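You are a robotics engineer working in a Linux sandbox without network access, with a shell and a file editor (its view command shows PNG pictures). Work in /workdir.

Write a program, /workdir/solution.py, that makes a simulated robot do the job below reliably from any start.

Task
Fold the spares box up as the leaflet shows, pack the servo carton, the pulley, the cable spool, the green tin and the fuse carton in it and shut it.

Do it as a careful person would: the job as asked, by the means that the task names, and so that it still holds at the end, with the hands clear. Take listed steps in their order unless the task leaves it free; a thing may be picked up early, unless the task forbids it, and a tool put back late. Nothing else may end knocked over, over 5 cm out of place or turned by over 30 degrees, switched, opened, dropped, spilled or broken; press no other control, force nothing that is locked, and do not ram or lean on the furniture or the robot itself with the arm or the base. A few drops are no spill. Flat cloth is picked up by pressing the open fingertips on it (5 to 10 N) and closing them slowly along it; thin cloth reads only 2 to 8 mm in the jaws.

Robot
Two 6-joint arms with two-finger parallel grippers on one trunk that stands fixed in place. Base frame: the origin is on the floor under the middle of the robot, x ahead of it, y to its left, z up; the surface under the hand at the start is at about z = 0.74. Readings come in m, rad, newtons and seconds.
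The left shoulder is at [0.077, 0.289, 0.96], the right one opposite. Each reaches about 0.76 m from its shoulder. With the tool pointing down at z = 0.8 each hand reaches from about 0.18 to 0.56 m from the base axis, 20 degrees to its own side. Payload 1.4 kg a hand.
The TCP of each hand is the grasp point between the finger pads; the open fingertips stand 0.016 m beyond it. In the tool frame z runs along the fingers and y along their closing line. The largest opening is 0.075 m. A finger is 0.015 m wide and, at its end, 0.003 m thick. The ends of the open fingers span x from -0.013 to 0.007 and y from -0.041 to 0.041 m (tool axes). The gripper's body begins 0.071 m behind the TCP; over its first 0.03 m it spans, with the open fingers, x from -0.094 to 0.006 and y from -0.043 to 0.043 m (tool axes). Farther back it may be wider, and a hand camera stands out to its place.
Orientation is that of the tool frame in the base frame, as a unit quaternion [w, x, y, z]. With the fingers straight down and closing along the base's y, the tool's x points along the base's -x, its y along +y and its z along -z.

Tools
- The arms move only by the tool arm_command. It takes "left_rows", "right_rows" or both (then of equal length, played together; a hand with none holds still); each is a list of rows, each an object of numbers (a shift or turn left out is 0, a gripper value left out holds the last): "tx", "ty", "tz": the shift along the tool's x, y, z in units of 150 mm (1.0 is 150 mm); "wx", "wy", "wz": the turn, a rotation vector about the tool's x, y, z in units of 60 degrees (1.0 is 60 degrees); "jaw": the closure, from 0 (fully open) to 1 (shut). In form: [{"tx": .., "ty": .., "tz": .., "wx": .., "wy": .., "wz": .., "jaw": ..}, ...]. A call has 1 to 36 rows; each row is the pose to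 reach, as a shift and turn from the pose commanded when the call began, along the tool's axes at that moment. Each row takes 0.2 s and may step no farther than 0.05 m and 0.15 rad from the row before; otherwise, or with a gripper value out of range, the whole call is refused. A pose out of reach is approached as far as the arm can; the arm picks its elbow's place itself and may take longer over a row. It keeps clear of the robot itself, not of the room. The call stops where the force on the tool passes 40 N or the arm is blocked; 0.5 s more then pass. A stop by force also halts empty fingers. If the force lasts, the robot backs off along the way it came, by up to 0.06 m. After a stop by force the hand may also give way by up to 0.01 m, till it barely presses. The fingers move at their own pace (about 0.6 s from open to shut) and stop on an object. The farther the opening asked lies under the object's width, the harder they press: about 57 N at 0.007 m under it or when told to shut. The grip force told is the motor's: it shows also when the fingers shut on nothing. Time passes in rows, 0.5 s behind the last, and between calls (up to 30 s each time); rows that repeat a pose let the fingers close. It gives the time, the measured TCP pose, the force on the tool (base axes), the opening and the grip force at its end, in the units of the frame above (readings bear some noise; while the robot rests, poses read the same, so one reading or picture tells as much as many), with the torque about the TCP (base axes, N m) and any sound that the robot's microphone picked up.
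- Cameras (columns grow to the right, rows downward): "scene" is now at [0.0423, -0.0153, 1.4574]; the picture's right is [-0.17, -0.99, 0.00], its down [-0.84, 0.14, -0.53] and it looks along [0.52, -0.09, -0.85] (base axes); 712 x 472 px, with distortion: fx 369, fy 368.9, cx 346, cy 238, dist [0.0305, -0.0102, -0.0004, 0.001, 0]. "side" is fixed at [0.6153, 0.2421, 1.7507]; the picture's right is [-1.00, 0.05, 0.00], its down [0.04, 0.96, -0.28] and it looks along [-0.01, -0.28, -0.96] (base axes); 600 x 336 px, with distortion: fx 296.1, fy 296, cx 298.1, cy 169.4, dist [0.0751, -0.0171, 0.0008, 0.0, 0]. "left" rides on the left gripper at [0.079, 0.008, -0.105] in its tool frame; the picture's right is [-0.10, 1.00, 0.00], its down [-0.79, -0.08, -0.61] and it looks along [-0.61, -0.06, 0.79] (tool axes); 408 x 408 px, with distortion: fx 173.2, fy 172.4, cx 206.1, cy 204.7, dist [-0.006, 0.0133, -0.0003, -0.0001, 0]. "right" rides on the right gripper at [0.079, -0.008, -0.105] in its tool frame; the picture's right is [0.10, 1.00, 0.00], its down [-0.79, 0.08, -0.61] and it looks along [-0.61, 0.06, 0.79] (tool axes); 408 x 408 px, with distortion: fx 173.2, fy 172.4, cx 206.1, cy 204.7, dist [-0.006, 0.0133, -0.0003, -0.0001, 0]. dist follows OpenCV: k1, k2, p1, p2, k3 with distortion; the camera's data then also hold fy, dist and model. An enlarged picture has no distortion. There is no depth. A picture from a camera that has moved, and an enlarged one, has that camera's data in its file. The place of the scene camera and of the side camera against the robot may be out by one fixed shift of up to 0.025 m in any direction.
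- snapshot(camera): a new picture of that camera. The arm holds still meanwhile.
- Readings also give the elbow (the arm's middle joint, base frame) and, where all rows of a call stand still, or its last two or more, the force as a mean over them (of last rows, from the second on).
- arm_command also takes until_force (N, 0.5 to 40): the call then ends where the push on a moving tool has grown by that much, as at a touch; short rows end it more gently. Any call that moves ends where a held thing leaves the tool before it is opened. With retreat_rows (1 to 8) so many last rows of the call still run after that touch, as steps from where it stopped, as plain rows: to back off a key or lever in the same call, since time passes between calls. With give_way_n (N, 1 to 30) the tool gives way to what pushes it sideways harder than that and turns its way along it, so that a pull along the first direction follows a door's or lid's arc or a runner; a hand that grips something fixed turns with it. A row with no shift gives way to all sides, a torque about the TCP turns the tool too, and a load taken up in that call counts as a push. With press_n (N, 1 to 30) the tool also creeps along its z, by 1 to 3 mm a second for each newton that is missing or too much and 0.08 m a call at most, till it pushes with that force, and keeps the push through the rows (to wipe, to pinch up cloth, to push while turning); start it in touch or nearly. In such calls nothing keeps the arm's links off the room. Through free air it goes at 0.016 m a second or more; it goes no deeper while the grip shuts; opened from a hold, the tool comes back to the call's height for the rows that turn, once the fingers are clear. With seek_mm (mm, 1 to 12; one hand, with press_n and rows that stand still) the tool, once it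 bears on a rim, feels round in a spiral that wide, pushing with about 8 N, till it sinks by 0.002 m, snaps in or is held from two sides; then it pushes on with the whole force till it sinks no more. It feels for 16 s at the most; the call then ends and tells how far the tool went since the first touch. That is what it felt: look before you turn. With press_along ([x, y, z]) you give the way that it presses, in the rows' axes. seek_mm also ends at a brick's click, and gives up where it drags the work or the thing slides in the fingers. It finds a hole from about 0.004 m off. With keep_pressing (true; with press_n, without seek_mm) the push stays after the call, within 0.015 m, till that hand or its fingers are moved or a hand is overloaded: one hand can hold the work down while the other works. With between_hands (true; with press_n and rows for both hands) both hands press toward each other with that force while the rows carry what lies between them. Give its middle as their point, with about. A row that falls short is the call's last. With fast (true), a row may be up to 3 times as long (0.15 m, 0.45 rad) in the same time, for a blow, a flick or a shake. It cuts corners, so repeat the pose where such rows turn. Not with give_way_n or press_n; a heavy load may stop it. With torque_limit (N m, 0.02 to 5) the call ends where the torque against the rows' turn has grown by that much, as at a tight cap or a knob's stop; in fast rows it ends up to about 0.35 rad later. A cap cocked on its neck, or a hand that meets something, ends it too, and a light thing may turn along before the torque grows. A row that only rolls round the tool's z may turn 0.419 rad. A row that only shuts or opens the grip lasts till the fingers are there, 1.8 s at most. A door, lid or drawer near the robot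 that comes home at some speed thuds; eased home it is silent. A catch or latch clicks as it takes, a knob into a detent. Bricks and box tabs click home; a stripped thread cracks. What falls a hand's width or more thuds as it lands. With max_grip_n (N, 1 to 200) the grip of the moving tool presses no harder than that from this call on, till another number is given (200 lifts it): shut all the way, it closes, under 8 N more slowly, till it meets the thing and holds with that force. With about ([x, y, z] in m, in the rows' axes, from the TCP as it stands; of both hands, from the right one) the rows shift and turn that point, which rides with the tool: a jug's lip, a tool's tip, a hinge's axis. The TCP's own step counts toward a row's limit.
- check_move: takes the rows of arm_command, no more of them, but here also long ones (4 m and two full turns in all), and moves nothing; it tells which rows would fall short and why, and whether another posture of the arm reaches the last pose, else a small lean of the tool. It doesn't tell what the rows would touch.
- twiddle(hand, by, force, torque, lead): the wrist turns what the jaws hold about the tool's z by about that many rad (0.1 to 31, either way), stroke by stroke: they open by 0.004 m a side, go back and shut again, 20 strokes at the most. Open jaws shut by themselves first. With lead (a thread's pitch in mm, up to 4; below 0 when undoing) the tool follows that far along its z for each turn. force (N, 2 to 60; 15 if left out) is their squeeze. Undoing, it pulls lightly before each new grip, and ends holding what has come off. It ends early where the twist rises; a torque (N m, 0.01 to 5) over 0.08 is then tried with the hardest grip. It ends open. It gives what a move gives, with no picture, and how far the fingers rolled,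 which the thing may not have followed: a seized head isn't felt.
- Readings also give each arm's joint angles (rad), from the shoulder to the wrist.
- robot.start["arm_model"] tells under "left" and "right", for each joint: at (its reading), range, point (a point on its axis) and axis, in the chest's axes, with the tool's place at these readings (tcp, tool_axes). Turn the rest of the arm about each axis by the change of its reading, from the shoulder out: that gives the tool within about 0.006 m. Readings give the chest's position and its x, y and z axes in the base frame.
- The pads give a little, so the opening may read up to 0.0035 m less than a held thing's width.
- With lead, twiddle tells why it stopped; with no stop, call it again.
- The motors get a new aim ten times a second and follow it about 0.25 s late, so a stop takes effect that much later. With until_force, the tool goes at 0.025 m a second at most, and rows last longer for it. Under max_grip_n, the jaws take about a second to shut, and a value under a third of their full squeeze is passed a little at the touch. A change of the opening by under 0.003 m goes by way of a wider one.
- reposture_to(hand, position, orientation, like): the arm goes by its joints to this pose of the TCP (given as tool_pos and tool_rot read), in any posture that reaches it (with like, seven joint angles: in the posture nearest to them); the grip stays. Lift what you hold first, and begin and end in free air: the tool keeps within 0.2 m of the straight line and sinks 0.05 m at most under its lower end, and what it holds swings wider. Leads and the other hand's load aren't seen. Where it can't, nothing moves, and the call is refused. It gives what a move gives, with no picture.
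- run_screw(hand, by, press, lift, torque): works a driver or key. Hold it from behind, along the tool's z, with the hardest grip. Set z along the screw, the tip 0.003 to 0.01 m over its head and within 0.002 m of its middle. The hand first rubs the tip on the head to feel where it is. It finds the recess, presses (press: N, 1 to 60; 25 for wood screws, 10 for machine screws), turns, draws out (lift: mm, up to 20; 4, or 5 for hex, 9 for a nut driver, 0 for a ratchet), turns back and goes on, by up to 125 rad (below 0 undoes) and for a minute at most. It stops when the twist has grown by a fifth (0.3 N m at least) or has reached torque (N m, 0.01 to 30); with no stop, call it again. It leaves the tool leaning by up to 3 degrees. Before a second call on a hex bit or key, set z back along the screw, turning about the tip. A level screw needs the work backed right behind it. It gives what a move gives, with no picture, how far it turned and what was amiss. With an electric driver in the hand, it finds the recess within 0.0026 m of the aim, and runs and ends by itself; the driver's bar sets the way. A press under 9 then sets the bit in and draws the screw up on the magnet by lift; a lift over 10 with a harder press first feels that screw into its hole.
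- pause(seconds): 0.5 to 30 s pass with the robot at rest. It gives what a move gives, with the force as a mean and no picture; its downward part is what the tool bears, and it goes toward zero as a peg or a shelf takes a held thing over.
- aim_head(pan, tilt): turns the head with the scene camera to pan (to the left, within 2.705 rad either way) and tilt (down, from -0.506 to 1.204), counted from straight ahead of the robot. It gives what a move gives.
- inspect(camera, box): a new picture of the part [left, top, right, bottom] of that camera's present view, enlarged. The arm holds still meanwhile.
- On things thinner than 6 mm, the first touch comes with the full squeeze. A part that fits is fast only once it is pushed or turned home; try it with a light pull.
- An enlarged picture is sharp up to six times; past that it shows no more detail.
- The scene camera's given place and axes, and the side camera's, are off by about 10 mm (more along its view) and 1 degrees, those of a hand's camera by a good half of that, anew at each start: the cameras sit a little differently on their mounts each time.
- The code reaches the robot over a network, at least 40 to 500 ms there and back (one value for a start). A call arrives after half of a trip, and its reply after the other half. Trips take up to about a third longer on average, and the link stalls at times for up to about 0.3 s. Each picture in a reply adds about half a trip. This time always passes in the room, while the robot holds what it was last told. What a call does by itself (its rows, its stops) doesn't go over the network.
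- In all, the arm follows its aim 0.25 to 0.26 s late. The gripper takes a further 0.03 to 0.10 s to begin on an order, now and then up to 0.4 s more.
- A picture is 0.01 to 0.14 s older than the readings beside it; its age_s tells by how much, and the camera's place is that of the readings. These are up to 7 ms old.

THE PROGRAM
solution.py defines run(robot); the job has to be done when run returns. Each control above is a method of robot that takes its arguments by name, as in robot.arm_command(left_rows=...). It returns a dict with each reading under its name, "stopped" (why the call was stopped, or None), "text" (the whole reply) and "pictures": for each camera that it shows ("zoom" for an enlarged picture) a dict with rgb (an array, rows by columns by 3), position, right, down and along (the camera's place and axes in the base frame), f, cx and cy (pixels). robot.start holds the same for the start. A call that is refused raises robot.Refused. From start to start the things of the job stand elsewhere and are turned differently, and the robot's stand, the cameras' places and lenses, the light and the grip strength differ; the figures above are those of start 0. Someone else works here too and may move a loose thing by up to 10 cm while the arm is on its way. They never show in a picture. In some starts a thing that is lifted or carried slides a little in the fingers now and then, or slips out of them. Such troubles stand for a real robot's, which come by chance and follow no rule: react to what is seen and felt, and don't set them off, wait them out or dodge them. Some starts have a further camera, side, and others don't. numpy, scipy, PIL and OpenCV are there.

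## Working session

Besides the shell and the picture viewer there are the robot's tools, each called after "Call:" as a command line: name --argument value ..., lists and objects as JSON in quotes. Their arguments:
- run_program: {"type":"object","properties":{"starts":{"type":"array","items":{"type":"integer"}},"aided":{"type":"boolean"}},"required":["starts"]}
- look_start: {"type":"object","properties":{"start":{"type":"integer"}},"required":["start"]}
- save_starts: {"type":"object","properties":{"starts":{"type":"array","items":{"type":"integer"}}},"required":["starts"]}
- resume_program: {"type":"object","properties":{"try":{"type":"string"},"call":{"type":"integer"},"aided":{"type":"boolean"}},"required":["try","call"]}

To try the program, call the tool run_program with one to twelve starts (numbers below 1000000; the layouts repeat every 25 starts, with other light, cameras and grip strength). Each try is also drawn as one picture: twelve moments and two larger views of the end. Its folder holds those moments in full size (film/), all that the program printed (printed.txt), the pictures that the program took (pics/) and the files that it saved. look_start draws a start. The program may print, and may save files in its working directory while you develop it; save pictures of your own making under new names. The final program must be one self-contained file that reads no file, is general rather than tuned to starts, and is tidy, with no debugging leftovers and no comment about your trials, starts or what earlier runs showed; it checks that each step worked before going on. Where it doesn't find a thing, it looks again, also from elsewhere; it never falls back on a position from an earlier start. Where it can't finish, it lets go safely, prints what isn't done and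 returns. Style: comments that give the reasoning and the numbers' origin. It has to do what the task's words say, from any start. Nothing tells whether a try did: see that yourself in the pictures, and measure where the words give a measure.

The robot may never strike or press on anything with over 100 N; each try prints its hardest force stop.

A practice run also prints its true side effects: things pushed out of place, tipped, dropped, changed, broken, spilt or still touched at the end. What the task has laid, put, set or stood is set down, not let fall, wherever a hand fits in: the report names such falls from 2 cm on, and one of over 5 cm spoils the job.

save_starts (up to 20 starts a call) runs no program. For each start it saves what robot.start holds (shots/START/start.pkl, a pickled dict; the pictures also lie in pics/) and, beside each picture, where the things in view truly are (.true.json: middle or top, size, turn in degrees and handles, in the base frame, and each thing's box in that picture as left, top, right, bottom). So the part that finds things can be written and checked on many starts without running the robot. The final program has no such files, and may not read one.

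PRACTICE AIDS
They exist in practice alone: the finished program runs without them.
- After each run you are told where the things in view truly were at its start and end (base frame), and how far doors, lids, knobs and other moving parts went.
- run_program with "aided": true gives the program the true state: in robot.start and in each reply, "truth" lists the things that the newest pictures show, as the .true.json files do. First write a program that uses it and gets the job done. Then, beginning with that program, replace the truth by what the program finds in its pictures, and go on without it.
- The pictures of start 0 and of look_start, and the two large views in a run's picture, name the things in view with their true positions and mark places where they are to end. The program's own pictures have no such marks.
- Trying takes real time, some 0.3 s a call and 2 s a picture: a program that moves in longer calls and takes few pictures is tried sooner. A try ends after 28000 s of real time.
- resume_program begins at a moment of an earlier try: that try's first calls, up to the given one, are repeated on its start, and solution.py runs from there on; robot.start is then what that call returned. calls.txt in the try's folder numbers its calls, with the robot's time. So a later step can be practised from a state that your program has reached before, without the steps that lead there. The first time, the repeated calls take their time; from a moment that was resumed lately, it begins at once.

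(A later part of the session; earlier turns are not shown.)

```bash
cd /workdir/dev; cat p1_geom.py p2_box.py
```

```text
import itertools
import math

import cv2
import numpy as np
from scipy.ndimage import map_coordinates
from scipy.spatial import cKDTree
from scipy.spatial.distance import cdist

# ---------------------------------------------------------------- geometry
# Lengths are in mm throughout (the robot's metres are converted where they come in and go out),
# poses are 4x4 matrices, and angles are in degrees except for joint angles.

EX, EY, UP = np.eye(3)
TABLE_Z = 740.0


class Failed(Exception):
    """A step that could not be done or could not be confirmed."""


def unit(v):
    v = np.asarray(v, float)
    return v / np.linalg.norm(v)


def cross(a, b):
    a, b = np.asarray(a), np.asarray(b)
    return a[..., [1, 2, 0]] * b[..., [2, 0, 1]] - a[..., [2, 0, 1]] * b[..., [1, 2, 0]]


def cos(deg):
    return math.cos(math.radians(deg))


def sin(deg):
    return math.sin(math.radians(deg))


def wrap(deg):
    return (deg + 180.0) % 360.0 - 180.0


def from_rotvec(w):
    return cv2.Rodrigues(np.asarray(w, float))[0]


def to_rotvec(R):
    w = np.array([R[2, 1] - R[1, 2], R[0, 2] - R[2, 0], R[1, 0] - R[0, 1]]) / 2
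    s, c = np.linalg.norm(w), (np.trace(R) - 1) / 2
    if s > 1e-6:
        return w / s * math.atan2(s, c)
    return w if c > 0 else cv2.Rodrigues(np.ascontiguousarray(R))[0][:, 0]


def rot(axis, deg):
    return from_rotvec(unit(axis) * math.radians(deg))


def pose(p, R=None):
    T = np.eye(4)
    T[:3, 3] = p
    if R is not None:
        T[:3, :3] = R
    return T


def inverse(T):
    return pose(-T[:3, :3].T @ T[:3, 3], T[:3, :3].T)


def apply(T, p):
    return np.asarray(p, float) @ T[:3, :3].T + T[:3, 3]


def about(point, R):
    """The turn R about a point."""
    point = np.asarray(point, float)
    return pose(point - R @ point, R)


def nudge(x):
    """The pose for a shift x[:3] and a rotation vector x[3:]."""
    return pose(x[:3], from_rotvec(x[3:6]))


def gap(A, B):
    """The inverse of nudge: what leads from A to B, in A's axes."""
    D = inverse(A) @ B
    return np.r_[D[:3, 3], to_rotvec(D[:3, :3])]


def blend(A, B, s):
    return A @ nudge(s * gap(A, B))


def axes(z, x):
    """The rotation whose z lies along z and whose x is as near to x as it can be."""
    z = unit(z)
    x = unit(np.asarray(x, float) - np.dot(x, z) * z)
    return np.column_stack([x, cross(z, x), z])


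def on_table(x, y, yaw):
    return pose([x, y, TABLE_Z], rot(UP, yaw))


def yaw_of(T):
    return math.degrees(math.atan2(T[1, 0], T[0, 0]))


# ---------------------------------------------------------------- the arms
# Link lengths and joint ranges are those of robot.start["arm_model"], brought to the posture with
# the upper arm upright and the forearm and tool level. "Tool pose" below always means the frame
# of the TCP moved out to the middle of the fingers' flat ends, since the tips do all the work.

SIDE = {'left': 1.0, 'right': -1.0}
TIP = np.array([2.0, 0.0, 16.0])
UPPER, FORE, FORE_SKEW = 264.0, math.hypot(245, 60), math.atan2(60, 245)
WRIST = 74.0
REACH = np.array([44.0, 0.0, 166.2]) + TIP
LOW = np.array([-2.583, -1.536, 0.035, -1.536, 0.035, -2.059])
HIGH = np.array([3.019, 2.059, 3.054, 1.536, 3.107, 2.059])


def shoulder(hand):
    return np.array([60.0, 300.0 * SIDE[hand], 960.0])


def chain(hand, q):
    """The tool pose for six joint angles, with a point on each joint's axis and that axis.

    Like the two functions after it, this takes one posture or a whole array of them.
    """
    s = SIDE[hand]
    q1, q2, q3, q4, q5, q6 = np.moveaxis(q, -1, 0)[..., None]
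    out = np.cos(q1) * EX - s * np.sin(q1) * EY
    side = cross(UP, out)
    fore, pitch = q2 + q3 - FORE_SKEW, q2 + q3 + q4 - math.pi / 2
    ahead = np.cos(pitch) * out - np.sin(pitch) * UP
    under = cross(side, ahead)
    p0 = shoulder(hand) + 0 * out
    p1 = p0 + 20.0 * out
    p2 = p1 + UPPER * (np.sin(q2) * out + np.cos(q2) * UP)
    p3 = p2 + FORE * (np.sin(fore) * out + np.cos(fore) * UP)
    p4 = p3 + WRIST * ahead
    z = np.sin(q5) * ahead - s * np.cos(q5) * side
    x = np.cos(q6) * under - s * np.sin(q6) * cross(z, under)
    T = np.zeros(out.shape[:-1] + (4, 4))
    T[..., :3, :] = np.stack([x, cross(z, x), z, p4 + REACH[0] * x + REACH[2] * z], -1)
    T[..., 3, 3] = 1
    return T, np.stack([p0, p1, p2, p3, p4, p4], -2), np.stack([0 * out - s * UP, side, side, side, -s * under, -s * z], -2)


def joints_for(hand, T):
    """The elbow-up joint angles for a tool pose, ranges unchecked; too far off, the elbow is straight."""
    s = SIDE[hand]
    x, z = T[..., :3, 0], T[..., :3, 2]
    c = T[..., :3, 3] - REACH[0] * x - REACH[2] * z - shoulder(hand)
    bearing = np.arctan2(c[..., 1], c[..., 0])
    out = np.cos(bearing)[..., None] * EX + np.sin(bearing)[..., None] * EY
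    yaw = np.arcsin(np.clip((z * cross(UP, out)).sum(-1), -1, 1))
    pitch = np.arctan2(-z[..., 2], (z * out).sum(-1))
    r = np.hypot(c[..., 0], c[..., 1]) - 20.0 - WRIST * np.cos(pitch)
    h = c[..., 2] + WRIST * np.sin(pitch)
    bend = np.arccos(np.clip((r * r + h * h - UPPER ** 2 - FORE ** 2) / (2 * UPPER * FORE), -1, 1))
    q2 = np.arctan2(r, h) - np.arctan2(FORE * np.sin(bend), UPPER + FORE * np.cos(bend))
    q3 = bend + FORE_SKEW
    under = -np.sin(pitch)[..., None] * out - np.cos(pitch)[..., None] * UP
    roll = np.arctan2((cross(under, x) * z).sum(-1), (under * x).sum(-1))
    return np.stack([-s * bearing, q2, q3, pitch - q2 - q3 + math.pi / 2, math.pi / 2 + s * yaw, -s * roll], -1)


def slack(q):
    """How far (rad) the nearest joint is from its end; a nearly straight elbow counts as an end."""
    return np.minimum(np.minimum(q - LOW, HIGH - q).min(-1), q[..., 2] - FORE_SKEW - 0.15)


class ArmModel:
    """What lies between an arm's joint readings and its true tool pose.

    x holds six joint offsets (rad), the shift and tilt of the arm's foot, and the shift and turn
    of the hand camera on its mount. SPREAD is how far each may be off, after the task's sheet.
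    """
    SPREAD = np.r_[0.025, 0.025, 0.025, 0.05, 0.05, 0.06, [2.0] * 3, 0.01, 0.01, 1e-4, [8.0] * 3, [0.012] * 3]
    # Rough masses (kg) of upper arm, forearm, wrist and gripper, and the give of each joint
    # (rad per N m), as fitted to hand-camera views.
    MASS = np.array([1.3, 1.0, 0.45, 0.4, 0.65])
    GIVE = np.radians([0.0, 0.06, 0.15, 0.2, 0.2, 0.0])

    def __init__(self, hand, mount):
        self.hand, self.mount, self.x = hand, mount, np.zeros(18)

    def sag(self, q):
        T, p, a = chain(self.hand, q)
        middles = np.array([(p[1] + p[2]) / 2, (p[2] + p[3]) / 2, (p[3] + p[4]) / 2,
                            apply(T, [-46, 0, -166]), apply(T, [-42, 0, -101])])
        torque = np.zeros(6)
        for i in range(1, 5):
            lever = self.MASS[i - 1:] @ (middles[i - 1:] - p[i])
            torque[i] = cross(lever, -0.00981 * UP) @ a[i]
        return self.GIVE * torque

    def foot(self, x):
        return pose(shoulder(self.hand)) @ nudge(x[6:12]) @ pose(-shoulder(self.hand))

    def tool(self, q, x=None):
        x = self.x if x is None else x
        return self.foot(x) @ chain(self.hand, q + x[:6] + self.sag(q))[0]

    def lens(self, x=None):
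        """The hand camera's pose in the tool's frame."""
        return self.mount @ nudge((self.x if x is None else x)[12:])

    def joints_for(self, T):
        return joints_for(self.hand, inverse(self.foot(self.x)) @ T)

    def readings_for(self, T):
        q = self.joints_for(T)
        return q - self.x[:6] - self.sag(q)

    def slack(self, q):
        """The slack of both the true joints and their readings, since each has to stay in range."""
        return np.minimum(slack(q), slack(q - self.x[:6]))

# ---------------------------------------------------------------- the box
# Box frame: origin on the table under the middle of the floor panel, x to the right, y towards the
# lid. Outlines and creases were measured on the flat blank; the card is 3 mm thick.

CARD = 3.0
HALF_W, HALF_D = 111.5, 76.5


def both_halves(half):
    return half + [(-x, y) for x, y in reversed(half)]


def panel_table():
    """name -> (parent, a point on the crease, direction away from the parent, outline)"""
    table = {
        'floor': (None, (0, HALF_D), (0, -1), both_halves([(HALF_W, -HALF_D), (HALF_W, HALF_D)])),
        'front': ('floor', (0, -HALF_D), (0, -1), both_halves([(112.7, -121.6), (112.7, -80), (HALF_W, -HALF_D)])),
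        'top': ('front', (0, -121.6), (0, -1), both_halves([(108.5, -128.4), (108.5, -121.6)])),
        'inner': ('top', (0, -128.4), (0, -1),
                  both_halves([(44, -172), (45.5, -175), (76.5, -175), (78, -172), (105.8, -172), (108.5, -128.4)])),
        'back': ('floor', (0, HALF_D), (0, 1), both_halves([(HALF_W, HALF_D), (HALF_W, 121.7)])),
        'lid': ('back', (0, 121.7), (0, 1), both_halves([(107.7, 121.7), (107.7, 265)])),
        'flap': ('lid', (0, 265), (0, 1), both_halves([(101.5, 265), (90, 300.2)])),
    }
    right = {
        'side': ('floor', (HALF_W, 0), (1, 0), [(HALF_W, -73.3), (156.5, -73.3), (156.5, 73.3), (HALF_W, 73.3)]),
        'front ear': ('side', (0, -73.3), (0, -1),
                      [(114.5, -132.1), (144.3, -132.1), (154.6, -112.6), (154.6, -73.3), (114.5, -73.3)]),
        'back ear': ('side', (0, 73.3), (0, 1), [(114.7, 73.3), (154.5, 73.3), (154.5, 105.7), (144.3, 126), (114.7, 126)]),
        'wing': ('lid', (107.3, 0), (1, 0), [(107.3, 127.8), (114, 129.4), (122, 134.9), (130, 144), (137, 155),
                                             (143.5, 168.3), (143.5, 243.3), (107.3, 257.3)]),
    }
    for word, s in (('right ', 1), ('left ', -1)):
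        for name, (parent, point, away, outline) in right.items():
            table[word + name] = (word + parent if parent == 'side' else parent, (s * point[0], point[1]),
                                  (s * away[0], away[1]), [(s * x, y) for x, y in outline[::s]])
    return table


PANELS = panel_table()
SLOTS = [[(43.7, -72.2), (43.7, -67.9), (79.8, -67.9), (79.8, -72.2)],
         [(-79.8, -72.2), (-79.8, -67.9), (-43.7, -67.9), (-43.7, -72.2)]]


def mid_plane(points):
    points = np.asarray(points, float)
    return np.c_[points, np.full(len(points), CARD / 2)]


def tipped(deg):
    """The floor's pose when it is tipped up about the back wall's crease."""
    return about([0, HALF_D, CARD / 2], rot(EX, -deg))


def panel_poses(angles):
    """Where each panel lies in the box frame when the creases stand at these angles (0 is flat).

    The angle 'floor' tips the floor up while the back wall stays as it is.
    """
    poses = {}
    for name, (parent, point, away, _) in PANELS.items():
        if parent is None:
            poses[name] = tipped(angles.get(name, 0.0))
        elif name == 'back':
            poses[name] = tipped(-angles.get(name, 0.0))
        else:
            poses[name] = poses[parent] @ about([*point, CARD / 2], rot([away[1], -away[0], 0], angles.get(name, 0.0)))
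    return poses


def carried_by(name):
    """The panel and all that hang on it."""
    return [name] + [n for child, p in PANELS.items() if p[0] == name and child != 'back' for n in carried_by(child)]


def edge_samples():
    """Points 1 mm apart on every panel's rim, with the rim's direction and the panel's number."""
    points, along, owner = [], [], []
    for k, (name, panel) in enumerate(PANELS.items()):
        for outline in [panel[3]] + (SLOTS if name == 'floor' else []):
            corners = mid_plane(outline)
            for a, b in zip(corners, np.roll(corners, -1, axis=0)):
                n = max(1, round(np.linalg.norm(b - a)))
                points.append(a + ((np.arange(n) + 0.5) / n)[:, None] * (b - a))
                along.append(np.tile(unit(b - a), (n, 1)))
                owner += [k] * n
    return np.concatenate(points), np.concatenate(along), np.array(owner)


RIM, RIM_ALONG, RIM_OWNER = edge_samples()


# ---------------------------------------------------------------- pictures

class Picture:
    """A camera picture with its lens; 'flat' pixels are those of the same lens without distortion."""

    def __init__(self, data):
        self.rgb = data['rgb']
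        self.size = self.rgb.shape[1::-1]
        self.f = np.array([data['f'], data.get('fy', data['f'])], float)
        self.centre = np.array([data['cx'], data['cy']], float)
        self.K = np.array([[self.f[0], 0, self.centre[0]], [0, self.f[1], self.centre[1]], [0, 0, 1]])
        self.dist = np.array(data.get('dist', np.zeros(5)), float)
        u, _, v = np.linalg.svd(np.column_stack([data['right'], data['down'], data['along']]))
        self.told = pose(np.array(data['position']) * 1000, u @ v)
        self.found_rim = None

    def flat(self, X):
        """Flat pixels of points given in the camera's frame."""
        return X[..., :2] / np.maximum(X[..., 2:], 1.0) * self.f + self.centre

    def pixels(self, X):
        """True pixels of points given in the camera's frame."""
        p = X[..., :2] / np.maximum(X[..., 2:], 1.0)
        x, y = p[..., 0], p[..., 1]
        r2 = np.minimum(x * x + y * y, 3.0)
        k1, k2, p1, p2 = self.dist[:4]
        g = 1 + k1 * r2 + k2 * r2 * r2
        p = np.stack([x * g + 2 * p1 * x * y + p2 * (r2 + 2 * x * x), y * g + p1 * (r2 + 2 * y * y) + 2 * p2 * x * y], -1)
        return p * self.f + self.centre

    def flatten(self, uv):
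        return cv2.undistortPoints(np.array(uv, float).reshape(-1, 1, 2), self.K, self.dist, P=self.K)[:, 0]

    def warmth(self):
        """+1 on card and -1 on the blue table, whatever the light; None if either isn't in view."""
        f = cv2.GaussianBlur(self.rgb.astype('f4'), (0, 0), 0.7)
        c = (f[..., 0] - f[..., 2]) / (f[..., 0] + f[..., 2] + 15)
        warm, cold = c[c > 0.16], c[c < -0.05]
        if len(warm) < 200 or len(cold) < 30:
            return None
        hi, lo = np.median(warm), np.median(cold)
        return (c - (hi + lo) / 2) / ((hi - lo) / 2)

    def rim(self):
        """Flat pixels where card meets table, with normals that point to the table."""
        if self.found_rim is None:
            self.found_rim = np.zeros((0, 2)), np.zeros((0, 2))
            c = self.warmth()
            if c is not None:
                found = []
                for dy, dx in ((0, 1), (1, 0)):
                    a, b = c[:c.shape[0] - dy, :c.shape[1] - dx], c[dy:, dx:]
                    v, u = np.nonzero(a * b < 0)
                    s = a[v, u] / (a[v, u] - b[v, u])
                    found.append(np.c_[u + s * dx, v + s * dy])
                p = np.concatenate(found)
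                n = -np.c_[sample(cv2.Sobel(c, cv2.CV_32F, 1, 0), p), sample(cv2.Sobel(c, cv2.CV_32F, 0, 1), p)]
                n /= np.linalg.norm(n, axis=1, keepdims=True) + 1e-9
                # The robot's greys lie between the two colours, so its outlines drop out here.
                ok = (sample(c, p - 2.5 * n) > 0.55) & (sample(c, p + 2.5 * n) < -0.55)
                if ok.any():
                    self.found_rim = self.flatten(p[ok]), n[ok]
        return self.found_rim


def sample(image, uv):
    return map_coordinates(image, [uv[..., 1], uv[..., 0]], order=1, mode='nearest')


def clip_near(X, near=15.0):
    """The part of a polygon that lies in front of the camera."""
    out = []
    for a, b in zip(X, np.roll(X, -1, axis=0)):
        if a[2] >= near:
            out.append(a)
        if (a[2] >= near) != (b[2] >= near):
            out.append(a + (b - a) * (near - a[2]) / (b[2] - a[2]))
    return np.array(out)


def silhouette(picture, view, poses):
    """The box's shadow in flat pixels, at twice the size; view takes the box frame to the camera's."""
    mask = np.zeros((2 * picture.size[1], 2 * picture.size[0]), np.uint8)
    for name, panel in PANELS.items():
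        for outline, value in [(panel[3], 1)] + ([(s, 0) for s in SLOTS] if name == 'floor' else []):
            X = clip_near(apply(view @ poses[name], mid_plane(outline)))
            if len(X) > 2:
                cv2.fillPoly(mask, [np.round(picture.flat(X) * 16).astype(np.int32)], value, shift=3)
    return mask


class Fit:
    """The result of fit_box: camera (in the box frame), angles, their covariance and the support."""

    def __init__(self, camera, angles, free, cov, count, share):
        self.camera, self.angles, self.cov, self.count, self.share = camera, angles, cov, count, share
        self.doubt = {name: math.degrees(math.sqrt(cov[6 + i, 6 + i])) for i, name in enumerate(free)}


def fit_box(picture, camera, cov, angles=None, doubt=None, widest=8.0):
    """Lays the box model over the line where card meets table in a picture.

    camera is the guessed camera pose in the box frame and cov its covariance; angles are the
    guessed creases, of which those in doubt (name -> degrees) are fitted too. The search narrows
    from 'widest' pixels to half a pixel, with Cauchy weights against stray edges.
    """
    angles, doubt = dict(angles or {}), doubt or {}
    free, names = list(doubt), list(PANELS)
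    n = 6 + len(free)
    prior = np.zeros((n, n))
    prior[:6, :6] = np.linalg.inv(cov)
    prior[6:, 6:] = np.diag([math.radians(doubt[k]) ** -2 for k in free])
    seen, seen_normal = picture.rim()
    guess, start = camera, [angles.get(k, 0.0) for k in free]
    information, count, share = prior, 0, 0.0
    scales = [s for s in (20, 14, 10, 7, 5, 3.5, 2.5, 1.7, 1.2, 0.8, 0.6, 0.5) if s <= widest]
    for scale in scales if len(seen) >= 20 else []:
        view, poses = inverse(camera), panel_poses(angles)
        frames = np.array([view @ poses[k] for k in names])[RIM_OWNER]
        X = np.einsum('nij,nj->ni', frames[:, :3, :3], RIM) + frames[:, :3, 3]
        along, face = np.einsum('nij,nj->ni', frames[:, :3, :3], RIM_ALONG), frames[:, :3, 2]
        uv = picture.flat(X)
        normal = (picture.flat(X + along) - uv)[:, ::-1] * [1, -1]
        normal /= np.linalg.norm(normal, axis=1, keepdims=True) + 1e-9
        mask = silhouette(picture, view, poses)
        ahead, behind = (sample(mask, 2 * (uv + k * normal)) > 0 for k in (1.1, -1.1))
        normal[ahead] *= -1
        keep = np.nonzero((ahead != behind) & (X[:, 2] > 20) & (uv > -2).all(1) & (uv < np.add(picture.size, 2)).all(1))[0]
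        if len(keep) < 20:
            break
        # A cut edge that faces the camera shows dark, and the colour changes in its middle;
        # elsewhere the rim is that of the card's near face.
        hidden_cut = (np.cross(along, face) * X).sum(1) > 0
        X = X - (hidden_cut * np.sign((face * X).sum(1)) * CARD / 2)[:, None] * face
        uv = picture.flat(X)
        turn_cost = 4.0 + 3.0 * scale
        distance, i = cKDTree(np.c_[uv[keep], normal[keep] * turn_cost]).query(np.c_[seen, seen_normal * turn_cost])
        ok = distance < 4 * scale + 3
        i = keep[i[ok]]
        error = ((uv[i] - seen[ok]) * normal[i]).sum(1)
        pull = normal[i] * picture.f / X[i, 2:]
        pull = np.c_[pull, -(pull * X[i, :2]).sum(1) / X[i, 2]]
        J = np.zeros((len(i), n))
        J[:, :3], J[:, 3:6] = -pull, np.cross(pull, X[i])
        for j, name in enumerate(free):
            _, point, away, _ = PANELS[name]
            T = view @ poses[name]
            swing = np.cross(T[:3, :3] @ [away[1], -away[0], 0], X[i] - apply(T, [*point, CARD / 2]))
            J[:, 6 + j] = (swing * pull).sum(1) * np.isin(RIM_OWNER[i], [names.index(k) for k in carried_by(name)])
        off = np.r_[gap(guess, camera), np.radians([angles.get(k, 0.0) - a for k, a in zip(free, start)])]
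        step = np.zeros(n)
        for _ in range(4):
            # Neighbouring pixels err alike, so about four of them count as one.
            weight = 1 / (scale ** 2 + (error + J @ step) ** 2) / 4
            information = J.T @ (weight[:, None] * J) + prior
            step = -np.linalg.solve(information, J.T @ (weight * error) + prior @ off)
        camera = camera @ nudge(step)
        for j, name in enumerate(free):
            angles[name] = angles.get(name, 0.0) + math.degrees(step[6 + j])
        count = int((np.abs(error + J @ step) < 1.0).sum())
        share = count / len(seen)
    return Fit(camera, angles, free, np.linalg.inv(information), count, share)


def spread(mm, deg):
    return np.diag([mm ** 2] * 3 + [math.radians(deg) ** 2] * 3)
```

```bash
cd /workdir/dev; cat p3_rig.py p4_cal.py
```

```text
# ---------------------------------------------------------------- moving

def from_quaternion(w, x, y, z):
    v = np.array([x, y, z]) * math.copysign(1.0, w)
    s = np.linalg.norm(v)
    return from_rotvec(v / max(s, 1e-9) * 2 * math.atan2(s, abs(w)))


def to_quaternion(R):
    w = to_rotvec(R)
    angle = np.linalg.norm(w)
    return [math.cos(angle / 2), *map(float, w / max(angle, 1e-9) * math.sin(angle / 2))]


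def fractions(legs, mm, deg):
    """Equal parts that cut every leg (a pair of poses) into steps no longer than these."""
    steps = [gap(a, b) for a, b in legs]
    n = max(1, *(math.ceil(max(np.linalg.norm(d[:3]) / mm, math.degrees(np.linalg.norm(d[3:])) / deg) - 1e-3) for d in steps))
    return np.arange(1, n + 1) / n


class Key:
    """A state of a hand: its true tool pose, its opening, and the force (N) and torque (N mm, about
    the tool's origin) that it is to put on the work, in base axes."""

    def __init__(self, T, jaw=None, force=(0, 0, 0), torque=(0, 0, 0), at=None):
        self.T, self.jaw = T, jaw
        self.load = np.r_[force, np.add(torque, 0 if at is None else cross(at - T[:3, 3], force))].astype(float)

    def with_jaw(self, jaw):
        return Key(self.T, jaw, self.load[:3], self.load[3:])

    def within(self, frame):
        """This key, given in a frame, in the base frame."""
        return Key(frame @ self.T, self.jaw, frame[:3, :3] @ self.load[:3], frame[:3, :3] @ self.load[3:])

    def raised(self, mm):
        """The same pose higher up, and without its load."""
        return Key(pose(UP * mm) @ self.T, self.jaw)

    def towards(self, other, s):
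        load = self.load + s * (other.load - self.load)
        return Key(blend(self.T, other.T, s), self.jaw + s * (other.jaw - self.jaw), load[:3], load[3:])


class Arm:
    """One arm's state. 'key' is what was last asked of it and 'sent' the pose that the controller
    holds for that. The joints are springs, so a load is asked for by sending each joint that much
    further; 'trim' is a further joint offset that makes up for friction."""

    STIFFNESS = np.array([80.0, 80.0, 80.0, 10.0, 10.0, 10.0]) * 1000

    def __init__(self, hand, start):
        self.hand = hand
        self.read(start)
        self.model = ArmModel(hand, inverse(self.told) @ Picture(start['pictures'][hand]).told)
        self.sent, self.trim, self.key = self.told, np.zeros(6), Key(self.at, self.width)
        self.adrift = False

    def read(self, reply):
        h = self.hand
        self.told = pose(np.array(reply[h + '_tool_pos']) * 1000, from_quaternion(*reply[h + '_tool_rot'])) @ pose(TIP)
        # The pose is given with more digits than the joint angles are.
        self.q = joints_for(h, self.told)
        self.force = np.array(reply.get(h + '_mean force', reply[h + '_ft_force']))
        self.torque = np.array(reply[h + '_wrist_torque']) * 1000
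        self.width = reply[h + '_grip_width'] * 1000

    @property
    def at(self):
        return self.model.tool(self.q)

    @property
    def camera(self):
        return self.at @ self.model.lens()

    @property
    def lag(self):
        return float(np.linalg.norm((self.key.T - self.at)[:3, 3]))

    def order(self, key):
        """The pose to send for a key."""
        q = self.model.readings_for(key.T)
        T, p, a = chain(self.hand, q)
        q = q + self.trim + (cross(a, T[:3, 3] - p) @ key.load[:3] + a @ key.load[3:]) / self.STIFFNESS
        if min(slack(q), slack(self.model.joints_for(key.T))) < -0.03:
            raise Failed(f'the {self.hand} arm cannot reach {np.round(key.T[:3, 3])}')
        return chain(self.hand, q)[0]


class Rig:
    """The robot, moved in true (calibrated) coordinates."""

    def __init__(self, robot):
        self.robot = robot
        self.arms = {hand: Arm(hand, robot.start) for hand in SIDE}
        self.reply = robot.start

    def __getitem__(self, hand):
        return self.arms[hand]

    def take(self, reply):
        self.reply = reply
        for arm in self.arms.values():
            arm.read(reply)
        return reply['stopped']

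    def pause(self, seconds=0.5):
        self.take(self.robot.pause(seconds=seconds))

    def picture(self, camera):
        return Picture(self.robot.snapshot(camera=camera)['pictures'][camera])

    def zoom(self, camera, box):
        return Picture(self.robot.inspect(camera=camera, box=[int(v) for v in box])['pictures']['zoom'])

    def play(self, paths, step=20.0, turn=7.0, hold=0, **options):
        """Runs the hands through their lists of keys or poses (hand -> list, equally long) together.

        Each leg is cut into rows of at most step mm and turn degrees, and within the controller's
        own limit for a row (50 mm, 0.15 rad). Returns why it stopped, or None.
        """
        rows = {h: [(self[h].sent, self[h].key)] for h in paths}
        for keys in zip(*paths.values()):
            keys = [k if isinstance(k, Key) else Key(k) for k in keys]
            legs = {h: (rows[h][-1][1], k.with_jaw(rows[h][-1][1].jaw if k.jaw is None else k.jaw)) for h, k in zip(paths, keys)}
            for s in fractions([(a.T, b.T) for a, b in legs.values()], step, turn):
                goals = {h: a.towards(b, s) for h, (a, b) in legs.items()}
                ends = {h: (rows[h][-1][0], self[h].order(key)) for h, key in goals.items()}
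                for part in fractions(ends.values(), 46.0, 8.4):
                    for h, (a, b) in ends.items():
                        rows[h].append((blend(a, b, part), goals[h]))
        return self.send({h: r[1:] + r[-1:] * hold for h, r in rows.items()}, **options)

    def send(self, rows, **options):
        for i in range(0, len(next(iter(rows.values()))), 36):
            part, args = {h: r[i:i + 36] for h, r in rows.items()}, {}
            for h, r in part.items():
                tcp = pose(-TIP)
                steps = [np.r_[gap(self[h].sent @ tcp, T @ tcp) / np.repeat([150.0, math.pi / 3], 3), np.clip(1 - key.jaw / 75, 0, 1)]
                         for T, key in r]
                args[h + '_rows'] = [dict(zip(('tx', 'ty', 'tz', 'wx', 'wy', 'wz', 'jaw'), map(float, s))) for s in steps]
            stopped = self.take(self.robot.arm_command(**args, **options))
            if not stopped and 'out of reach' in self.reply['text']:
                # The controller gave up on some rows; only a last row that fell short matters.
                if any(np.linalg.norm(gap(self[h].told, r[-1][0])[:3]) > 25 + np.linalg.norm(r[-1][1].load[:3]) * 4 for h, r in part.items()):
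                    stopped = 'out of reach'
                for h in part:
                    self[h].adrift = True
            if stopped:
                # After a stop the controller holds both hands about where they are.
                for arm in self.arms.values():
                    arm.sent, arm.trim, arm.key = arm.told, np.zeros(6), Key(arm.at, arm.key.jaw)
                    arm.adrift = True
                return stopped
            for h, r in part.items():
                self[h].sent, self[h].key = r[-1]
        return None

    def move(self, hand, *keys, **options):
        return self.play({hand: keys}, **options)

    def settle(self, hand, within=1.5):
        """Makes up for the joints' friction, which leaves a free hand up to 10 mm short of its key."""
        arm = self[hand]
        for _ in range(3):
            if arm.lag < within:
                break
            arm.trim += np.clip(arm.model.readings_for(arm.key.T) - arm.q, -0.04, 0.04)
            self.move(hand, arm.key, hold=1)

    def grip(self, hand, jaw, rows=3, **options):
        return self.send({hand: [(self[hand].sent, self[hand].key.with_jaw(jaw))] * rows}, **options)

    def jump(self, hand, T):
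        """Goes by the joints to a pose in free air; the controller's pose is known exactly after it."""
        arm = self[hand]
        arm.trim, key = np.zeros(6), Key(T, arm.key.jaw)
        sent = arm.order(key)
        stopped = self.take(self.robot.reposture_to(hand=hand, position=[float(v) / 1000 for v in apply(sent, -TIP)],
                                                    orientation=to_quaternion(sent[:3, :3])))
        arm.sent, arm.key = (arm.told, Key(arm.at, key.jaw)) if stopped else (sent, key)
        arm.adrift = bool(stopped)
        return stopped

# ---------------------------------------------------------------- calibration
# The readings may be 20 mm off, but the card is 3 mm thick. The flat blank serves as a target:
# each hand views it in several postures, and its own fingertips tie the camera to the tool.

TIP_WINDOW = [140, 140, 280, 280]
BACKLASH = math.radians(0.1)


def apexes(width):
    """The corners of the fingertips nearest the camera, in the tool's frame."""
    return np.array([[4.5, -width / 2 - 1.0, 0.0], [4.5, width / 2 + 1.0, 0.0]])


def find_apexes(zooms, lens, width):
    """The two fingertip corners in enlarged hand pictures, or None.

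    The fingers are all that stays dark while the background changes from view to view.
    """
    bright = cv2.GaussianBlur(np.max([z.rgb.max(axis=2) for z in zooms], axis=0), (0, 0), 1.0)
    found = []
    for u, v in zooms[0].flat(apply(inverse(lens), apexes(width))).astype(int):
        left, top = max(0, u - 60), max(0, v - 70)
        window = bright[top:v + 90, left:u + 60]
        level = cv2.threshold(window, 0, 255, cv2.THRESH_OTSU)[0]
        _, labels, stats, _ = cv2.connectedComponentsWithStats((window <= level).astype(np.uint8))
        rooted = [k for k in np.unique(labels[-1]) if k]
        if not rooted:
            return None
        k = max(rooted, key=lambda k: stats[k, cv2.CC_STAT_AREA])
        rows, columns = np.nonzero(labels == k)
        tip = rows < rows.min() + 4
        row, column = rows.min(), round(columns[tip].mean())
        if row < 12 or row > len(window) - 20 or np.ptp(columns[tip]) > 16:
            return None
        # The end lies where the brightness is halfway between the finger's and the background's.
        profile = window[row - 8:row + 9, column].astype(float)
        if profile[:3].mean() < 1.5 * profile[-3:].mean():
            return None
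        light = np.clip((profile - profile[-3:].mean()) / (profile[:3].mean() - profile[-3:].mean()), 0, 1)
        found.append([left + columns[tip].mean(), top + row - 8.5 + light.sum()])
    return np.array(found)


def jacobian(f, x, steps):
    y = f(x)
    return y, np.column_stack([(f(x + d) - y) / d.sum() for d in np.diag(steps)])


def camera_play(model, q):
    """The covariance of the hand camera's pose, in its own axes, that the joints' backlash leaves."""
    here = model.tool(q) @ model.lens()
    J = jacobian(lambda v: gap(here, model.tool(v) @ model.lens()), q, [1e-4] * 6)[1]
    return J @ J.T * BACKLASH ** 2 + spread(0.15, 0.03)


def solve_calibration(models, views, tips, box):
    """Fits both arms' models and the blank's place (x, y, yaw) to all views; returns that place.

    views holds (hand, joint readings, Fit); tips maps a hand to (zoom, pixels, opening).
    """
    hands = list(models)
    spreads = np.r_[np.tile(ArmModel.SPREAD, len(hands)), 60.0, 60.0, 20.0]
    centre = np.r_[np.zeros(len(spreads) - 3), box]
    z = np.r_[np.concatenate([models[h].x for h in hands]), box]
    steps = np.r_[ArmModel.SPREAD, 1.0, 1.0, 1.0] * 1e-3
    misfit = []
    for round_ in range(6):
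        H, g, misfit = np.diag(spreads ** -2), (z - centre) / spreads ** 2, []
        for k, hand in enumerate(hands):
            model, own = models[hand], np.r_[18 * k:18 * k + 18, len(z) - 3:len(z)]
            terms = [(lambda v, q=q, fit=fit: gap(fit.camera, inverse(on_table(*v[18:])) @ model.tool(q, v[:18]) @ model.lens(v[:18])),
                      fit.cov[:6, :6] + camera_play(model, q)) for h, q, fit in views if h == hand]
            if hand in tips:
                zoom, pixels, width = tips[hand]
                terms.append((lambda v: (zoom.flat(apply(inverse(model.lens(v[:18])), apexes(width))) - pixels).ravel(),
                              np.eye(4) * 0.6 ** 2))
            for f, cov in terms:
                e, J = jacobian(f, z[own], steps)
                W = np.linalg.inv(cov)
                misfit.append(math.sqrt(e @ W @ e / len(e)))
                if round_ >= 2:
                    W = W / (1 + (misfit[-1] / 2.5) ** 2)
                H[np.ix_(own, own)] += J.T @ W @ J
                g[own] += J.T @ W @ e
        z = z - np.linalg.solve(H, g)
        for k, hand in enumerate(hands):
            models[hand].x = z[18 * k:18 * k + 18]
    return z[-3:], float(np.median(misfit))


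def survey_poses(hand, box, count):
    """Poses over the blank that differ most in their joints, in an order that is short to drive."""
    rng, found = np.random.default_rng(0), []
    for _ in range(4000):
        z = rot([*rng.normal(size=2), 0], 42 * math.sqrt(rng.uniform())) @ -UP
        T = pose(apply(box, rng.uniform([-120, -110, 75], [120, 150, 130])), axes(z, [*rng.normal(size=2), 0]))
        camera, sight = apply(T, [77, 0, -121]), T[:3, :3] @ [-0.61, 0, 0.79]
        q = joints_for(hand, T)
        # The camera has to look down on the blank, and from clear of the robot's own trunk.
        if slack(q) > 0.15 and q[2] < 2.45 and sight[2] < -0.65 and min(T[0, 3], camera[0]) > 250:
            spot = apply(inverse(box), camera + sight * (TABLE_Z - camera[2]) / sight[2])
            if abs(spot[0]) < 120 and -130 < spot[1] < 200:
                found.append((q * [2, 2, 1.5, 1, 1, 0.5], T))
    if len(found) < count:
        raise Failed(f'the {hand} hand cannot get a view of the blank')
    Q = np.array([q for q, _ in found])
    chosen = [int(np.linalg.norm(Q - Q.mean(0), axis=1).argmin())]
    while len(chosen) < count:
        chosen.append(int(np.linalg.norm(Q[:, None] - Q[chosen], axis=2).min(1).argmax()))
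    order = min(itertools.permutations(chosen), key=lambda o: np.abs(np.diff(Q[list(o)] / [2, 2, 1.5, 1, 1, 0.5], axis=0)).max(1).sum())
    return [found[i][1] for i in order]


def parked(hand):
    """Beside the work, out of the scene camera's view of it and of the other hand's way."""
    return pose([250, 280 if hand == 'left' else -400, 960], axes(-UP, [-1, 0, 0]))


def calibrate(rig, box, count=7):
    """Fits both arms' models; returns the blank's pose as the calibrated arms see it."""
    views, tips = [], {}
    for hand, arm in rig.arms.items():
        zooms = []
        for T in survey_poses(hand, box, count):
            if rig.swing({hand: T}, 75, hold=1):
                raise Failed('a hand met something over the blank')
            picture = rig.picture(hand)
            fit = fit_box(picture, inverse(box) @ arm.at @ arm.model.lens(), spread(15, 4), widest=20)
            log(hand, fit.count, round(fit.share, 2))
            if fit.share > 0.7 and fit.count > 250:
                views.append((hand, arm.q, fit))
            if hand not in tips:
                zooms.append(rig.zoom(hand, TIP_WINDOW))
                pixels = find_apexes(zooms, arm.model.mount, 75) if len(zooms) > 2 else None
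                if pixels is not None:
                    tips[hand] = zooms[0], pixels, 75
        rig.swing({hand: parked(hand)})
        if hand not in tips or sum(v[0] == hand for v in views) < count - 3:
            raise Failed(f'the {hand} camera gave too few clear views of the blank')
    place, misfit = solve_calibration({h: a.model for h, a in rig.arms.items()}, views, tips, [*box[:2, 3], yaw_of(box)])
    log('cal', place, misfit, *[np.r_[np.degrees(a.model.x[:6]), a.model.x[12:15], np.degrees(a.model.x[15:])] for a in rig.arms.values()])
    if misfit > 3:
        raise Failed('the views of the blank do not agree')
    return on_table(*place)
```

```bash
cd /workdir/dev; cat p5_plan.py d0.py e3.py e2.py mk.sh lg.sh
```

```text
# ---------------------------------------------------------------- room to move
# The hand as balls (x, y, z, radius) in the tool's frame, measured on pictures of it. A finger is a
# wedge, 68 mm long and 98 mm wide at its root; y counts from its pad.

FINGER_BALLS = np.array([[-10, 6, -38, 14], [-5, 14, -70, 14], [-32, 12, -62, 17], [-58, 14, -72, 16], [-84, 14, -76, 16]], float)
BODY_BALLS = np.array([[-16, 24, -92, 24], [-16, -24, -92, 24], [-76, 24, -92, 24], [-76, -24, -92, 24], [-46, 0, -132, 32],
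                       [-46, 0, -182, 36], [15, 0, -135, 9], [50, 0, -135, 9], [85, 0, -132, 20]], float)
HAND_BALLS = np.concatenate([FINGER_BALLS, FINGER_BALLS * [1, -1, 1, 1], BODY_BALLS])
OPENS = np.repeat([0.5, -0.5, 0.0], [5, 5, 9])
RADII = np.r_[HAND_BALLS[:, 3], 36, 36, [46] * 5]
# The shut fingers' two outer faces over their first 40 mm.
NOSE = np.array([[5 - part * (10 + 0.85 * d), s * (3 + 0.3 * d), -d] for d in np.arange(0, 41, 2.0)
                 for part in (0, 0.33, 0.67, 1) for s in (1, -1)])
# The robot's shoulder plate and its trunk, as lowest and highest corners.
BODY = np.array([[[-100.0, -410, 820], [165, 410, 895]], [[-100.0, -120, 0], [110, 120, 1500]]])
# Room (mm) that is all a move could wish for, and the least that it may have.
AMPLE, TIGHT = 25.0, 6.0


def hand_balls(T, jaw):
    local = HAND_BALLS[:, :3] + np.asarray(jaw)[..., None, None] * OPENS[:, None] * EY
    return local @ np.swapaxes(T[..., :3, :3], -1, -2) + T[..., None, :3, 3]


def arm_balls(hand, q, jaw):
    """The middles of the balls of hand, wrist motor and forearm; RADII go with them."""
    T, p, a = chain(hand, q)
    motor = p[..., 4:5, :] + SIDE[hand] * a[..., 4:5, :] * [[45], [78]]
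    forearm = p[..., 3:4, :] + (p[..., 2:3, :] - p[..., 3:4, :]) * np.linspace(0, 1, 5)[:, None]
    return np.concatenate([hand_balls(T, jaw), motor, forearm], -2)


def between(a, b):
    """The least gap between each arm in a and any arm in b (arrays of arm_balls)."""
    b = b.reshape(-1, len(RADII), 3)
    gaps = cdist(a.reshape(-1, 3), b.reshape(-1, 3)) - np.tile(RADII, len(b))
    return (gaps.min(1).reshape(a.shape[:-1]) - RADII).min(-1)


def box_points(angles, without=()):
    """A search tree of points on the panels that stand off the table."""
    poses = panel_poses(angles)
    found = [np.zeros((1, 3)) - 1000]
    for k, name in enumerate(PANELS):
        if name not in without:
            rim = RIM[RIM_OWNER == k][::5]
            points = apply(poses[name], np.concatenate([rim.mean(0) + (rim - rim.mean(0)) * s for s in (1, 0.7, 0.35)]))
            found.append(points[points[:, 2] > 8])
    return cKDTree(np.concatenate(found))


class Room:
    """What stands around the work."""

    def distance(self, points):
        return np.full(points.shape[:-1], 500.0)

    def margin(self, balls):
        """The room that an arm has; the balls stand about 8 mm proud of the parts that they cover."""
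        gaps = np.minimum(balls[..., 2] - TABLE_Z, self.distance(balls)) + 8
        for low, high in BODY:
            gaps = np.minimum(gaps, np.linalg.norm(balls - np.clip(balls, low, high), axis=-1))
        return (gaps - RADII).min(-1)


class Way:
    """One way to do a move: its keys in the box frame, a cost for being unusual, and the caller's details."""

    def __init__(self, keys, cost=0.0, **details):
        self.keys, self.cost = keys, cost
        self.__dict__.update(details)


class Ways:
    """The ways to do one move that keep the hand clear of the box's own walls, cheapest first."""

    def __init__(self, ways, walls):
        ways = sorted(ways, key=lambda way: way.cost)
        T = np.array([[key.T for key in way.keys] for way in ways])
        jaw = np.array([[key.jaw for key in way.keys] for way in ways], float)
        balls = hand_balls(T, jaw)
        clear = (np.minimum(walls.query(balls)[0], balls[..., 2]) + 8 - HAND_BALLS[:, 3]).min((1, 2))
        keep = np.nonzero(clear >= TIGHT)[0]
        self.ways, self.T, self.jaw = [ways[i] for i in keep], T[keep], jaw[keep]
        self.clear, self.cost = np.minimum(clear[keep], AMPLE), np.array([way.cost for way in self.ways])

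    def margins(self, model, room, boxes):
        """The least room of each way at each box pose; 0.01 rad of joint range counts as 1.5 mm."""
        q = model.joints_for(np.asarray(boxes)[:, None, None] @ self.T)
        margin = np.minimum(150 * model.slack(q).min(-1), self.clear)
        b, w = np.nonzero(margin >= TIGHT)
        margin[b, w] = np.minimum(margin[b, w], room.margin(arm_balls(model.hand, q[b, w], self.jaw[w])).min(-1, initial=AMPLE))
        return margin

    def balls(self, model, box, which):
        return arm_balls(model.hand, model.joints_for(box @ self.T[which]), self.jaw[which])


def other(hand):
    return 'right' if hand == 'left' else 'left'


class Choice:
    def __init__(self, score, hand, way, hold=None):
        self.score, self.hand, self.way, self.hold = score, hand, way, hold


def choose(rig, room, box, ways, holds=None, avoid=()):
    """The best hand and way at this box pose, with a hold for the other hand if the move needs one.

    The score is the least room less the costs. Returns None if nothing leaves TIGHT.
    """
    best = None
    for hand, arm in rig.arms.items():
        margin = ways.margins(arm.model, room, [box])[0]
        order = [i for i in np.argsort(ways.cost - margin, kind='stable') if margin[i] >= TIGHT and (hand, ways.ways[i]) not in avoid]
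        if holds is not None and order:
            model = rig[other(hand)].model
            held = holds.margins(model, room, [box])[0]
            free = np.nonzero(held >= TIGHT)[0]
            free = free[np.argsort((holds.cost - held)[free], kind='stable')[:150]]
            if not len(free):
                continue
            holding = holds.balls(model, box, free)
        for i in order[:12]:
            score, hold = margin[i] - ways.cost[i], None
            if best and score <= best.score:
                break
            if holds is not None:
                # The controller itself keeps the arms about 8 mm further apart than the balls do.
                both = np.minimum(np.minimum(held[free], margin[i]), between(holding, ways.balls(arm.model, box, i)).min(-1) - 8)
                scores = np.where(both >= TIGHT, both - ways.cost[i] - holds.cost[free], -np.inf)
                score, hold = scores.max(), holds.ways[free[scores.argmax()]]
            if score > (best.score if best else -np.inf):
                best = Choice(score, hand, ways.ways[i], hold)
    return best


def route(rig, room, hand, goal, jaw, walls=None, load=0.0):
    """Tool poses that take a hand to a goal through free air, straight in its joints or by one detour.

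    walls(points) gives the distance to the box; load is the radius of a thing in the fingers.
    """
    arm, partner = rig[hand], rig[other(hand)]
    a, b = arm.model.joints_for(arm.key.T), arm.model.joints_for(goal)
    standing = arm_balls(partner.hand, partner.model.joints_for(partner.at), partner.width)

    def margin(q):
        balls, tip = arm_balls(hand, q, jaw), chain(hand, q)[0][..., :3, 3]
        room_left = np.minimum(np.minimum(room.margin(balls), between(balls, standing) - 8), 150 * arm.model.slack(q) + 10)
        tip_room = np.minimum(tip[..., 2] - TABLE_Z, room.distance(tip))
        if walls is not None:
            room_left = np.minimum(room_left, (walls(balls) + 8 - RADII).min(-1))
            tip_room = np.minimum(tip_room, walls(tip))
        return np.minimum(room_left, tip_room - load - jaw / 4 - 5)

    # Near its ends a route need have no more room than the ends themselves.
    s = np.linspace(0, 1, 13)[1:, None]
    ends = margin(np.array([a, b]))
    wanted = np.minimum(AMPLE, np.minimum(ends[0] - 2 + 3 * np.arange(24), ends[1] - 2 + 3 * np.arange(24)[::-1]))
    rng, best = np.random.default_rng(0), None
    for count, width in ((1, 0.0), (60, 0.12), (150, 0.3), (400, 0.55)):
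        part = rng.uniform(0.1, 0.9, (count, 1)) if width else np.array([[0.5]])
        via = a + part * (b - a) + rng.normal(size=(count, 6)) * width * [1, 1, 1, 1, 1, 2]
        q = np.concatenate([a + s * (via - a)[:, None], via[:, None] + s * (b - via)[:, None]], 1)
        lack = np.maximum(wanted - margin(q), 0).max(1)
        length = np.linalg.norm(via - a, axis=1) + np.linalg.norm(b - via, axis=1)
        i = np.argmin(lack + length)
        if best is None or lack[i] < best[0]:
            best = lack[i], q[i]
        if best[0] < 1:
            break
    if best[0] > AMPLE - TIGHT:
        raise Failed(f'the {hand} hand has no clear way to {np.round(goal[:3, 3])}')
    steps = int(np.clip(np.abs(np.diff(best[1], axis=0)).max(1).sum() / 0.26, 1, 12))
    return list(arm.model.foot(arm.model.x) @ chain(hand, best[1][np.linspace(-1, 23, 2 * steps + 1)[1:].round().astype(int)])[0])


def travel(rig, room, hand, key, walls=None, load=0.0):
    arm = rig[hand]
    arm.trim = np.zeros(6)
    jaw = arm.key.jaw if key.jaw is None else key.jaw
    for _ in range(2):
        if not rig.move(hand, *[Key(T, jaw) for T in route(rig, room, hand, key.T, max(jaw, arm.width), walls, load)],
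                        step=40.0, turn=7.5, hold=1):
            if arm.adrift:
                rig.jump(hand, key.T)
            return
    raise Failed(f'the {hand} hand met something on its way')

# ---- debugging helpers (not part of the final program)
import pickle,os,glob
np.set_printoptions(precision=1,suppress=True,linewidth=220)
def log(*a):
    with open('log.txt','a') as f: print(*a,file=f)
def truth_of(r): return {t['name'].replace('spares box ',''):t for t in r.get('truth',[])}
def true_box(r):
    b=truth_of(r)['spares box']
    return on_table(b['centre'][0]*1000,b['centre'][1]*1000,b['yaw'])
def angles_of(r):
    T=truth_of(r)
    s=' '.join(f"{''.join(w[0] for w in n.split())}={t['now']:.0f}" for n,t in T.items() if 'now' in t and abs(t['now'])>.5)
    if 'spares box' in T:
        b=T['spares box'];s+=f" box{np.array(b['centre'])*1000} y{b['yaw']:.0f} t{b['tilt']}"
    return s
CALLS=[0]
class Counted:
    def __init__(s,robot): s.r=robot;s.start=robot.start;s.Refused=robot.Refused
    def __getattr__(s,n):
        def f(**k):
            CALLS[0]+=1;r=getattr(s.r,n)(**k)
            for l in r['text'].split('\n'):
                if any(w in l for w in('sound','click','heard','thud','short','reach')): log('   !!',CALLS[0],l[:200])
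            return r
        return f
def say(tag,g,B,*hs):
    I=inverse(B)
    log(f"[{CALLS[0]}] {tag} t={g.reply.get('time_s')}",*[f"{h[0]} at{apply(I,g[h].at[:3,3])} aim{apply(I,g[h].key.T[:3,3])} F{B[:3,:3].T@g[h].force} w{g[h].width:.1f}" for h in hs],angles_of(g.reply),(g.reply['stopped'] or '')[:60])
def P(B,tip,z,x): return B@pose(tip,axes(z,x))
CAMS={}
def look(g,cam,p,size):
    if cam not in CAMS: CAMS[cam]=g.picture(cam)
    c=CAMS[cam];X=apply(inverse(c.told),p);u,v=c.pixels(X);k=size/2/X[2]*c.f[0];W,H=c.size;a=k*W/H
    r=g.robot.inspect(camera=cam,box=[int(max(0,u-a)),int(max(0,v-k)),int(min(W,u+a)),int(min(H,v+k))])
    if 'truth' in r: g.reply=dict(g.reply,truth=r['truth'])
def save(name,g,**more):
    pickle.dump(({h:(dict(a.__dict__,model=None,key=(a.key.T,a.key.jaw,a.key.load)),a.model.mount,a.model.x) for h,a in g.arms.items()},CALLS[0],more),open(f'{name}.pkl','wb'));log('saved',name,'after call',CALLS[0])
def load(robot,run,name):
    g=Rig.__new__(Rig);g.robot=Counted(robot);g.reply=robot.start
    A,CALLS[0],more=pickle.load(open(glob.glob(f'/workdir/runs/{run:03d}_*')[0]+f'/{name}.pkl','rb'))
    g.arms={}
    for h,(d,m,x) in A.items():
        a=g.arms[h]=Arm.__new__(Arm);a.__dict__.update(d);a.model=ArmModel(h,m);a.model.x=x;a.adrift=d.get('adrift',False)
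        k=d.get('key');a.key=Key(k[0],k[1],k[2][:3],k[2][3:]) if k else Key(a.at,d['jaw'])
    return g,more
def tilted(lean,deg): return -UP*cos(deg)-np.array([*lean,0])*sin(deg)
def jsay(tag,g,B,h):
    a=g[h];I=inverse(B)
    log(f"[{CALLS[0]}] {tag} t={g.reply.get('time_s')} at{apply(I,a.at[:3,3])} aim{apply(I,a.key.T[:3,3])} F{B[:3,:3].T@a.force} lag(mrad){1000*(joints_for(h,a.sent)-a.q)}",(g.reply['stopped'] or '')[:40])


def peek(g,h):
    r=g.robot.inspect(camera=h,box=[90,90,330,310])
    if 'truth' in r: g.reply=dict(g.reply,truth=r['truth'])
LAST={}
def changes(r):
    T=truth_of(r);o=[]
    for n,t in T.items():
        if 'now' in t and abs(t['now']-LAST.get(n,0))>=2: LAST[n]=t['now'];o.append(f"{''.join(w[0] for w in n.split())}={t['now']:.0f}")
    if 'spares box' in T:
        b=T['spares box'];v=np.r_[np.array(b['centre'])*1000,b['yaw'],b['tilt']]
        if np.abs(v-LAST.get('box',0)).max()>=2: LAST['box']=v;o.append('box '+ints(v))
    return ' '.join(o)
def ints(v): return '('+' '.join(f'{x:.0f}' for x in v)+')'
def T(j,h,tag):
    g=j.rig;a=g[h];I=inverse(j.box)
    log(CALLS[0],tag,'t%.0f'%g.reply['time_s'],'at'+ints(apply(I,a.at[:3,3])),'lag'+ints(I[:3,:3]@(a.key.T-a.at)[:3,3]),'%.0fd'%np.degrees(np.linalg.norm(gap(a.at,a.key.T)[3:])),'w%.1f'%a.width,'F'+ints(I[:3,:3]@a.force),changes(g.reply),(g.reply['stopped'] or '')[:70])
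def keep(name,j,**m): save(name,j.rig,B=j.box,angles=j.angles,**m)
def job(robot,run,name):
    g,m=load(robot,run,name);j=Job(g,m['B'],Room());j.angles=m.get('angles',{});j.more=m;return j,g
def anew(robot,n,B,angles,run=9):
    j,g=job(robot,run,'cal');CALLS[0]=n
    g.take(robot.start)
    for h,a in g.arms.items():
        a.sent=a.told;a.key=Key(a.at,a.width);a.trim=np.zeros(6);g.jump(h,a.at)
    j.box=on_table(*B);j.angles=angles
    return j,g
NAMES={'front wall':'front','wall top':'top','inner wall':'inner','back wall':'back'}
def recover(robot,n,run=9,lift=True):
    j,g=job(robot,run,'cal');CALLS[0]=n
    g.take(robot.start)
    for h,a in g.arms.items():
        a.sent=a.told;a.key=Key(a.at,a.width);a.trim=np.zeros(6)
        g.jump(h,pose(UP*max(0,830-a.at[2,3]))@a.at)
    A={}
    for cam in ('side','scene'):
        t=truth_of(g.robot.snapshot(camera=cam))
        A.update({NAMES.get(k,k):v['now'] for k,v in t.items() if 'now' in v})
        if 'spares box' in t: b=t['spares box']
    j.box=on_table(b['centre'][0]*1000-3,b['centre'][1]*1000-3,b['yaw']);j.angles={k:v for k,v in A.items() if k in PANELS and v>1.5}
    log('recovered',j.box[:2,3],b['yaw'],{k:v for k,v in A.items() if v>1.5})
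    return j,g
def guarded(f):
    def run(robot):
        try: f(robot)
        except Exception as e:
            import traceback;log(''.join(l for l in traceback.format_exc().splitlines(True) if '~' not in l and '^' not in l)[-700:])
    return run
@guarded
def run(robot):
    j,g=job(robot,38,'roll');hand,shape=j.more['choice']
    j.refresh(hand,{'front':12,'top':12});T(j,hand,'resumed')
    j.roll(hand,shape)
    h=other(hand);k=g[h].key;g.move(h,k.raised(0),*[k.raised(0).with_jaw(30)]*3,k.raised(75).with_jaw(30))
    keep('front',j)
    if LAST.get('inner wall',0)<75: return
    j.slide(on_table(380,40,-130))
    j.back()
    keep('back',j)
    j.slide(on_table(270,-90,-135))
    keep('slid',j)
    for n in ('left wing','right wing','flap'): j.tuck(n)
    keep('tucks',j)
    j.lay_down()
    keep('laid',j)
#!/bin/sh
cd /workdir/dev; cat p1_geom.py p2_box.py p3_rig.py p4_cal.py p5_plan.py p6_fold.py d0.py "$@" > ../solution.py; python3 -m py_compile ../solution.py
#!/bin/sh
d=$(ls -d /workdir/runs/* | tail -1); cat $d/log.txt | grep -v '^   box' | sed 's/  */ /g' | cut -c1-${1:-190}
```

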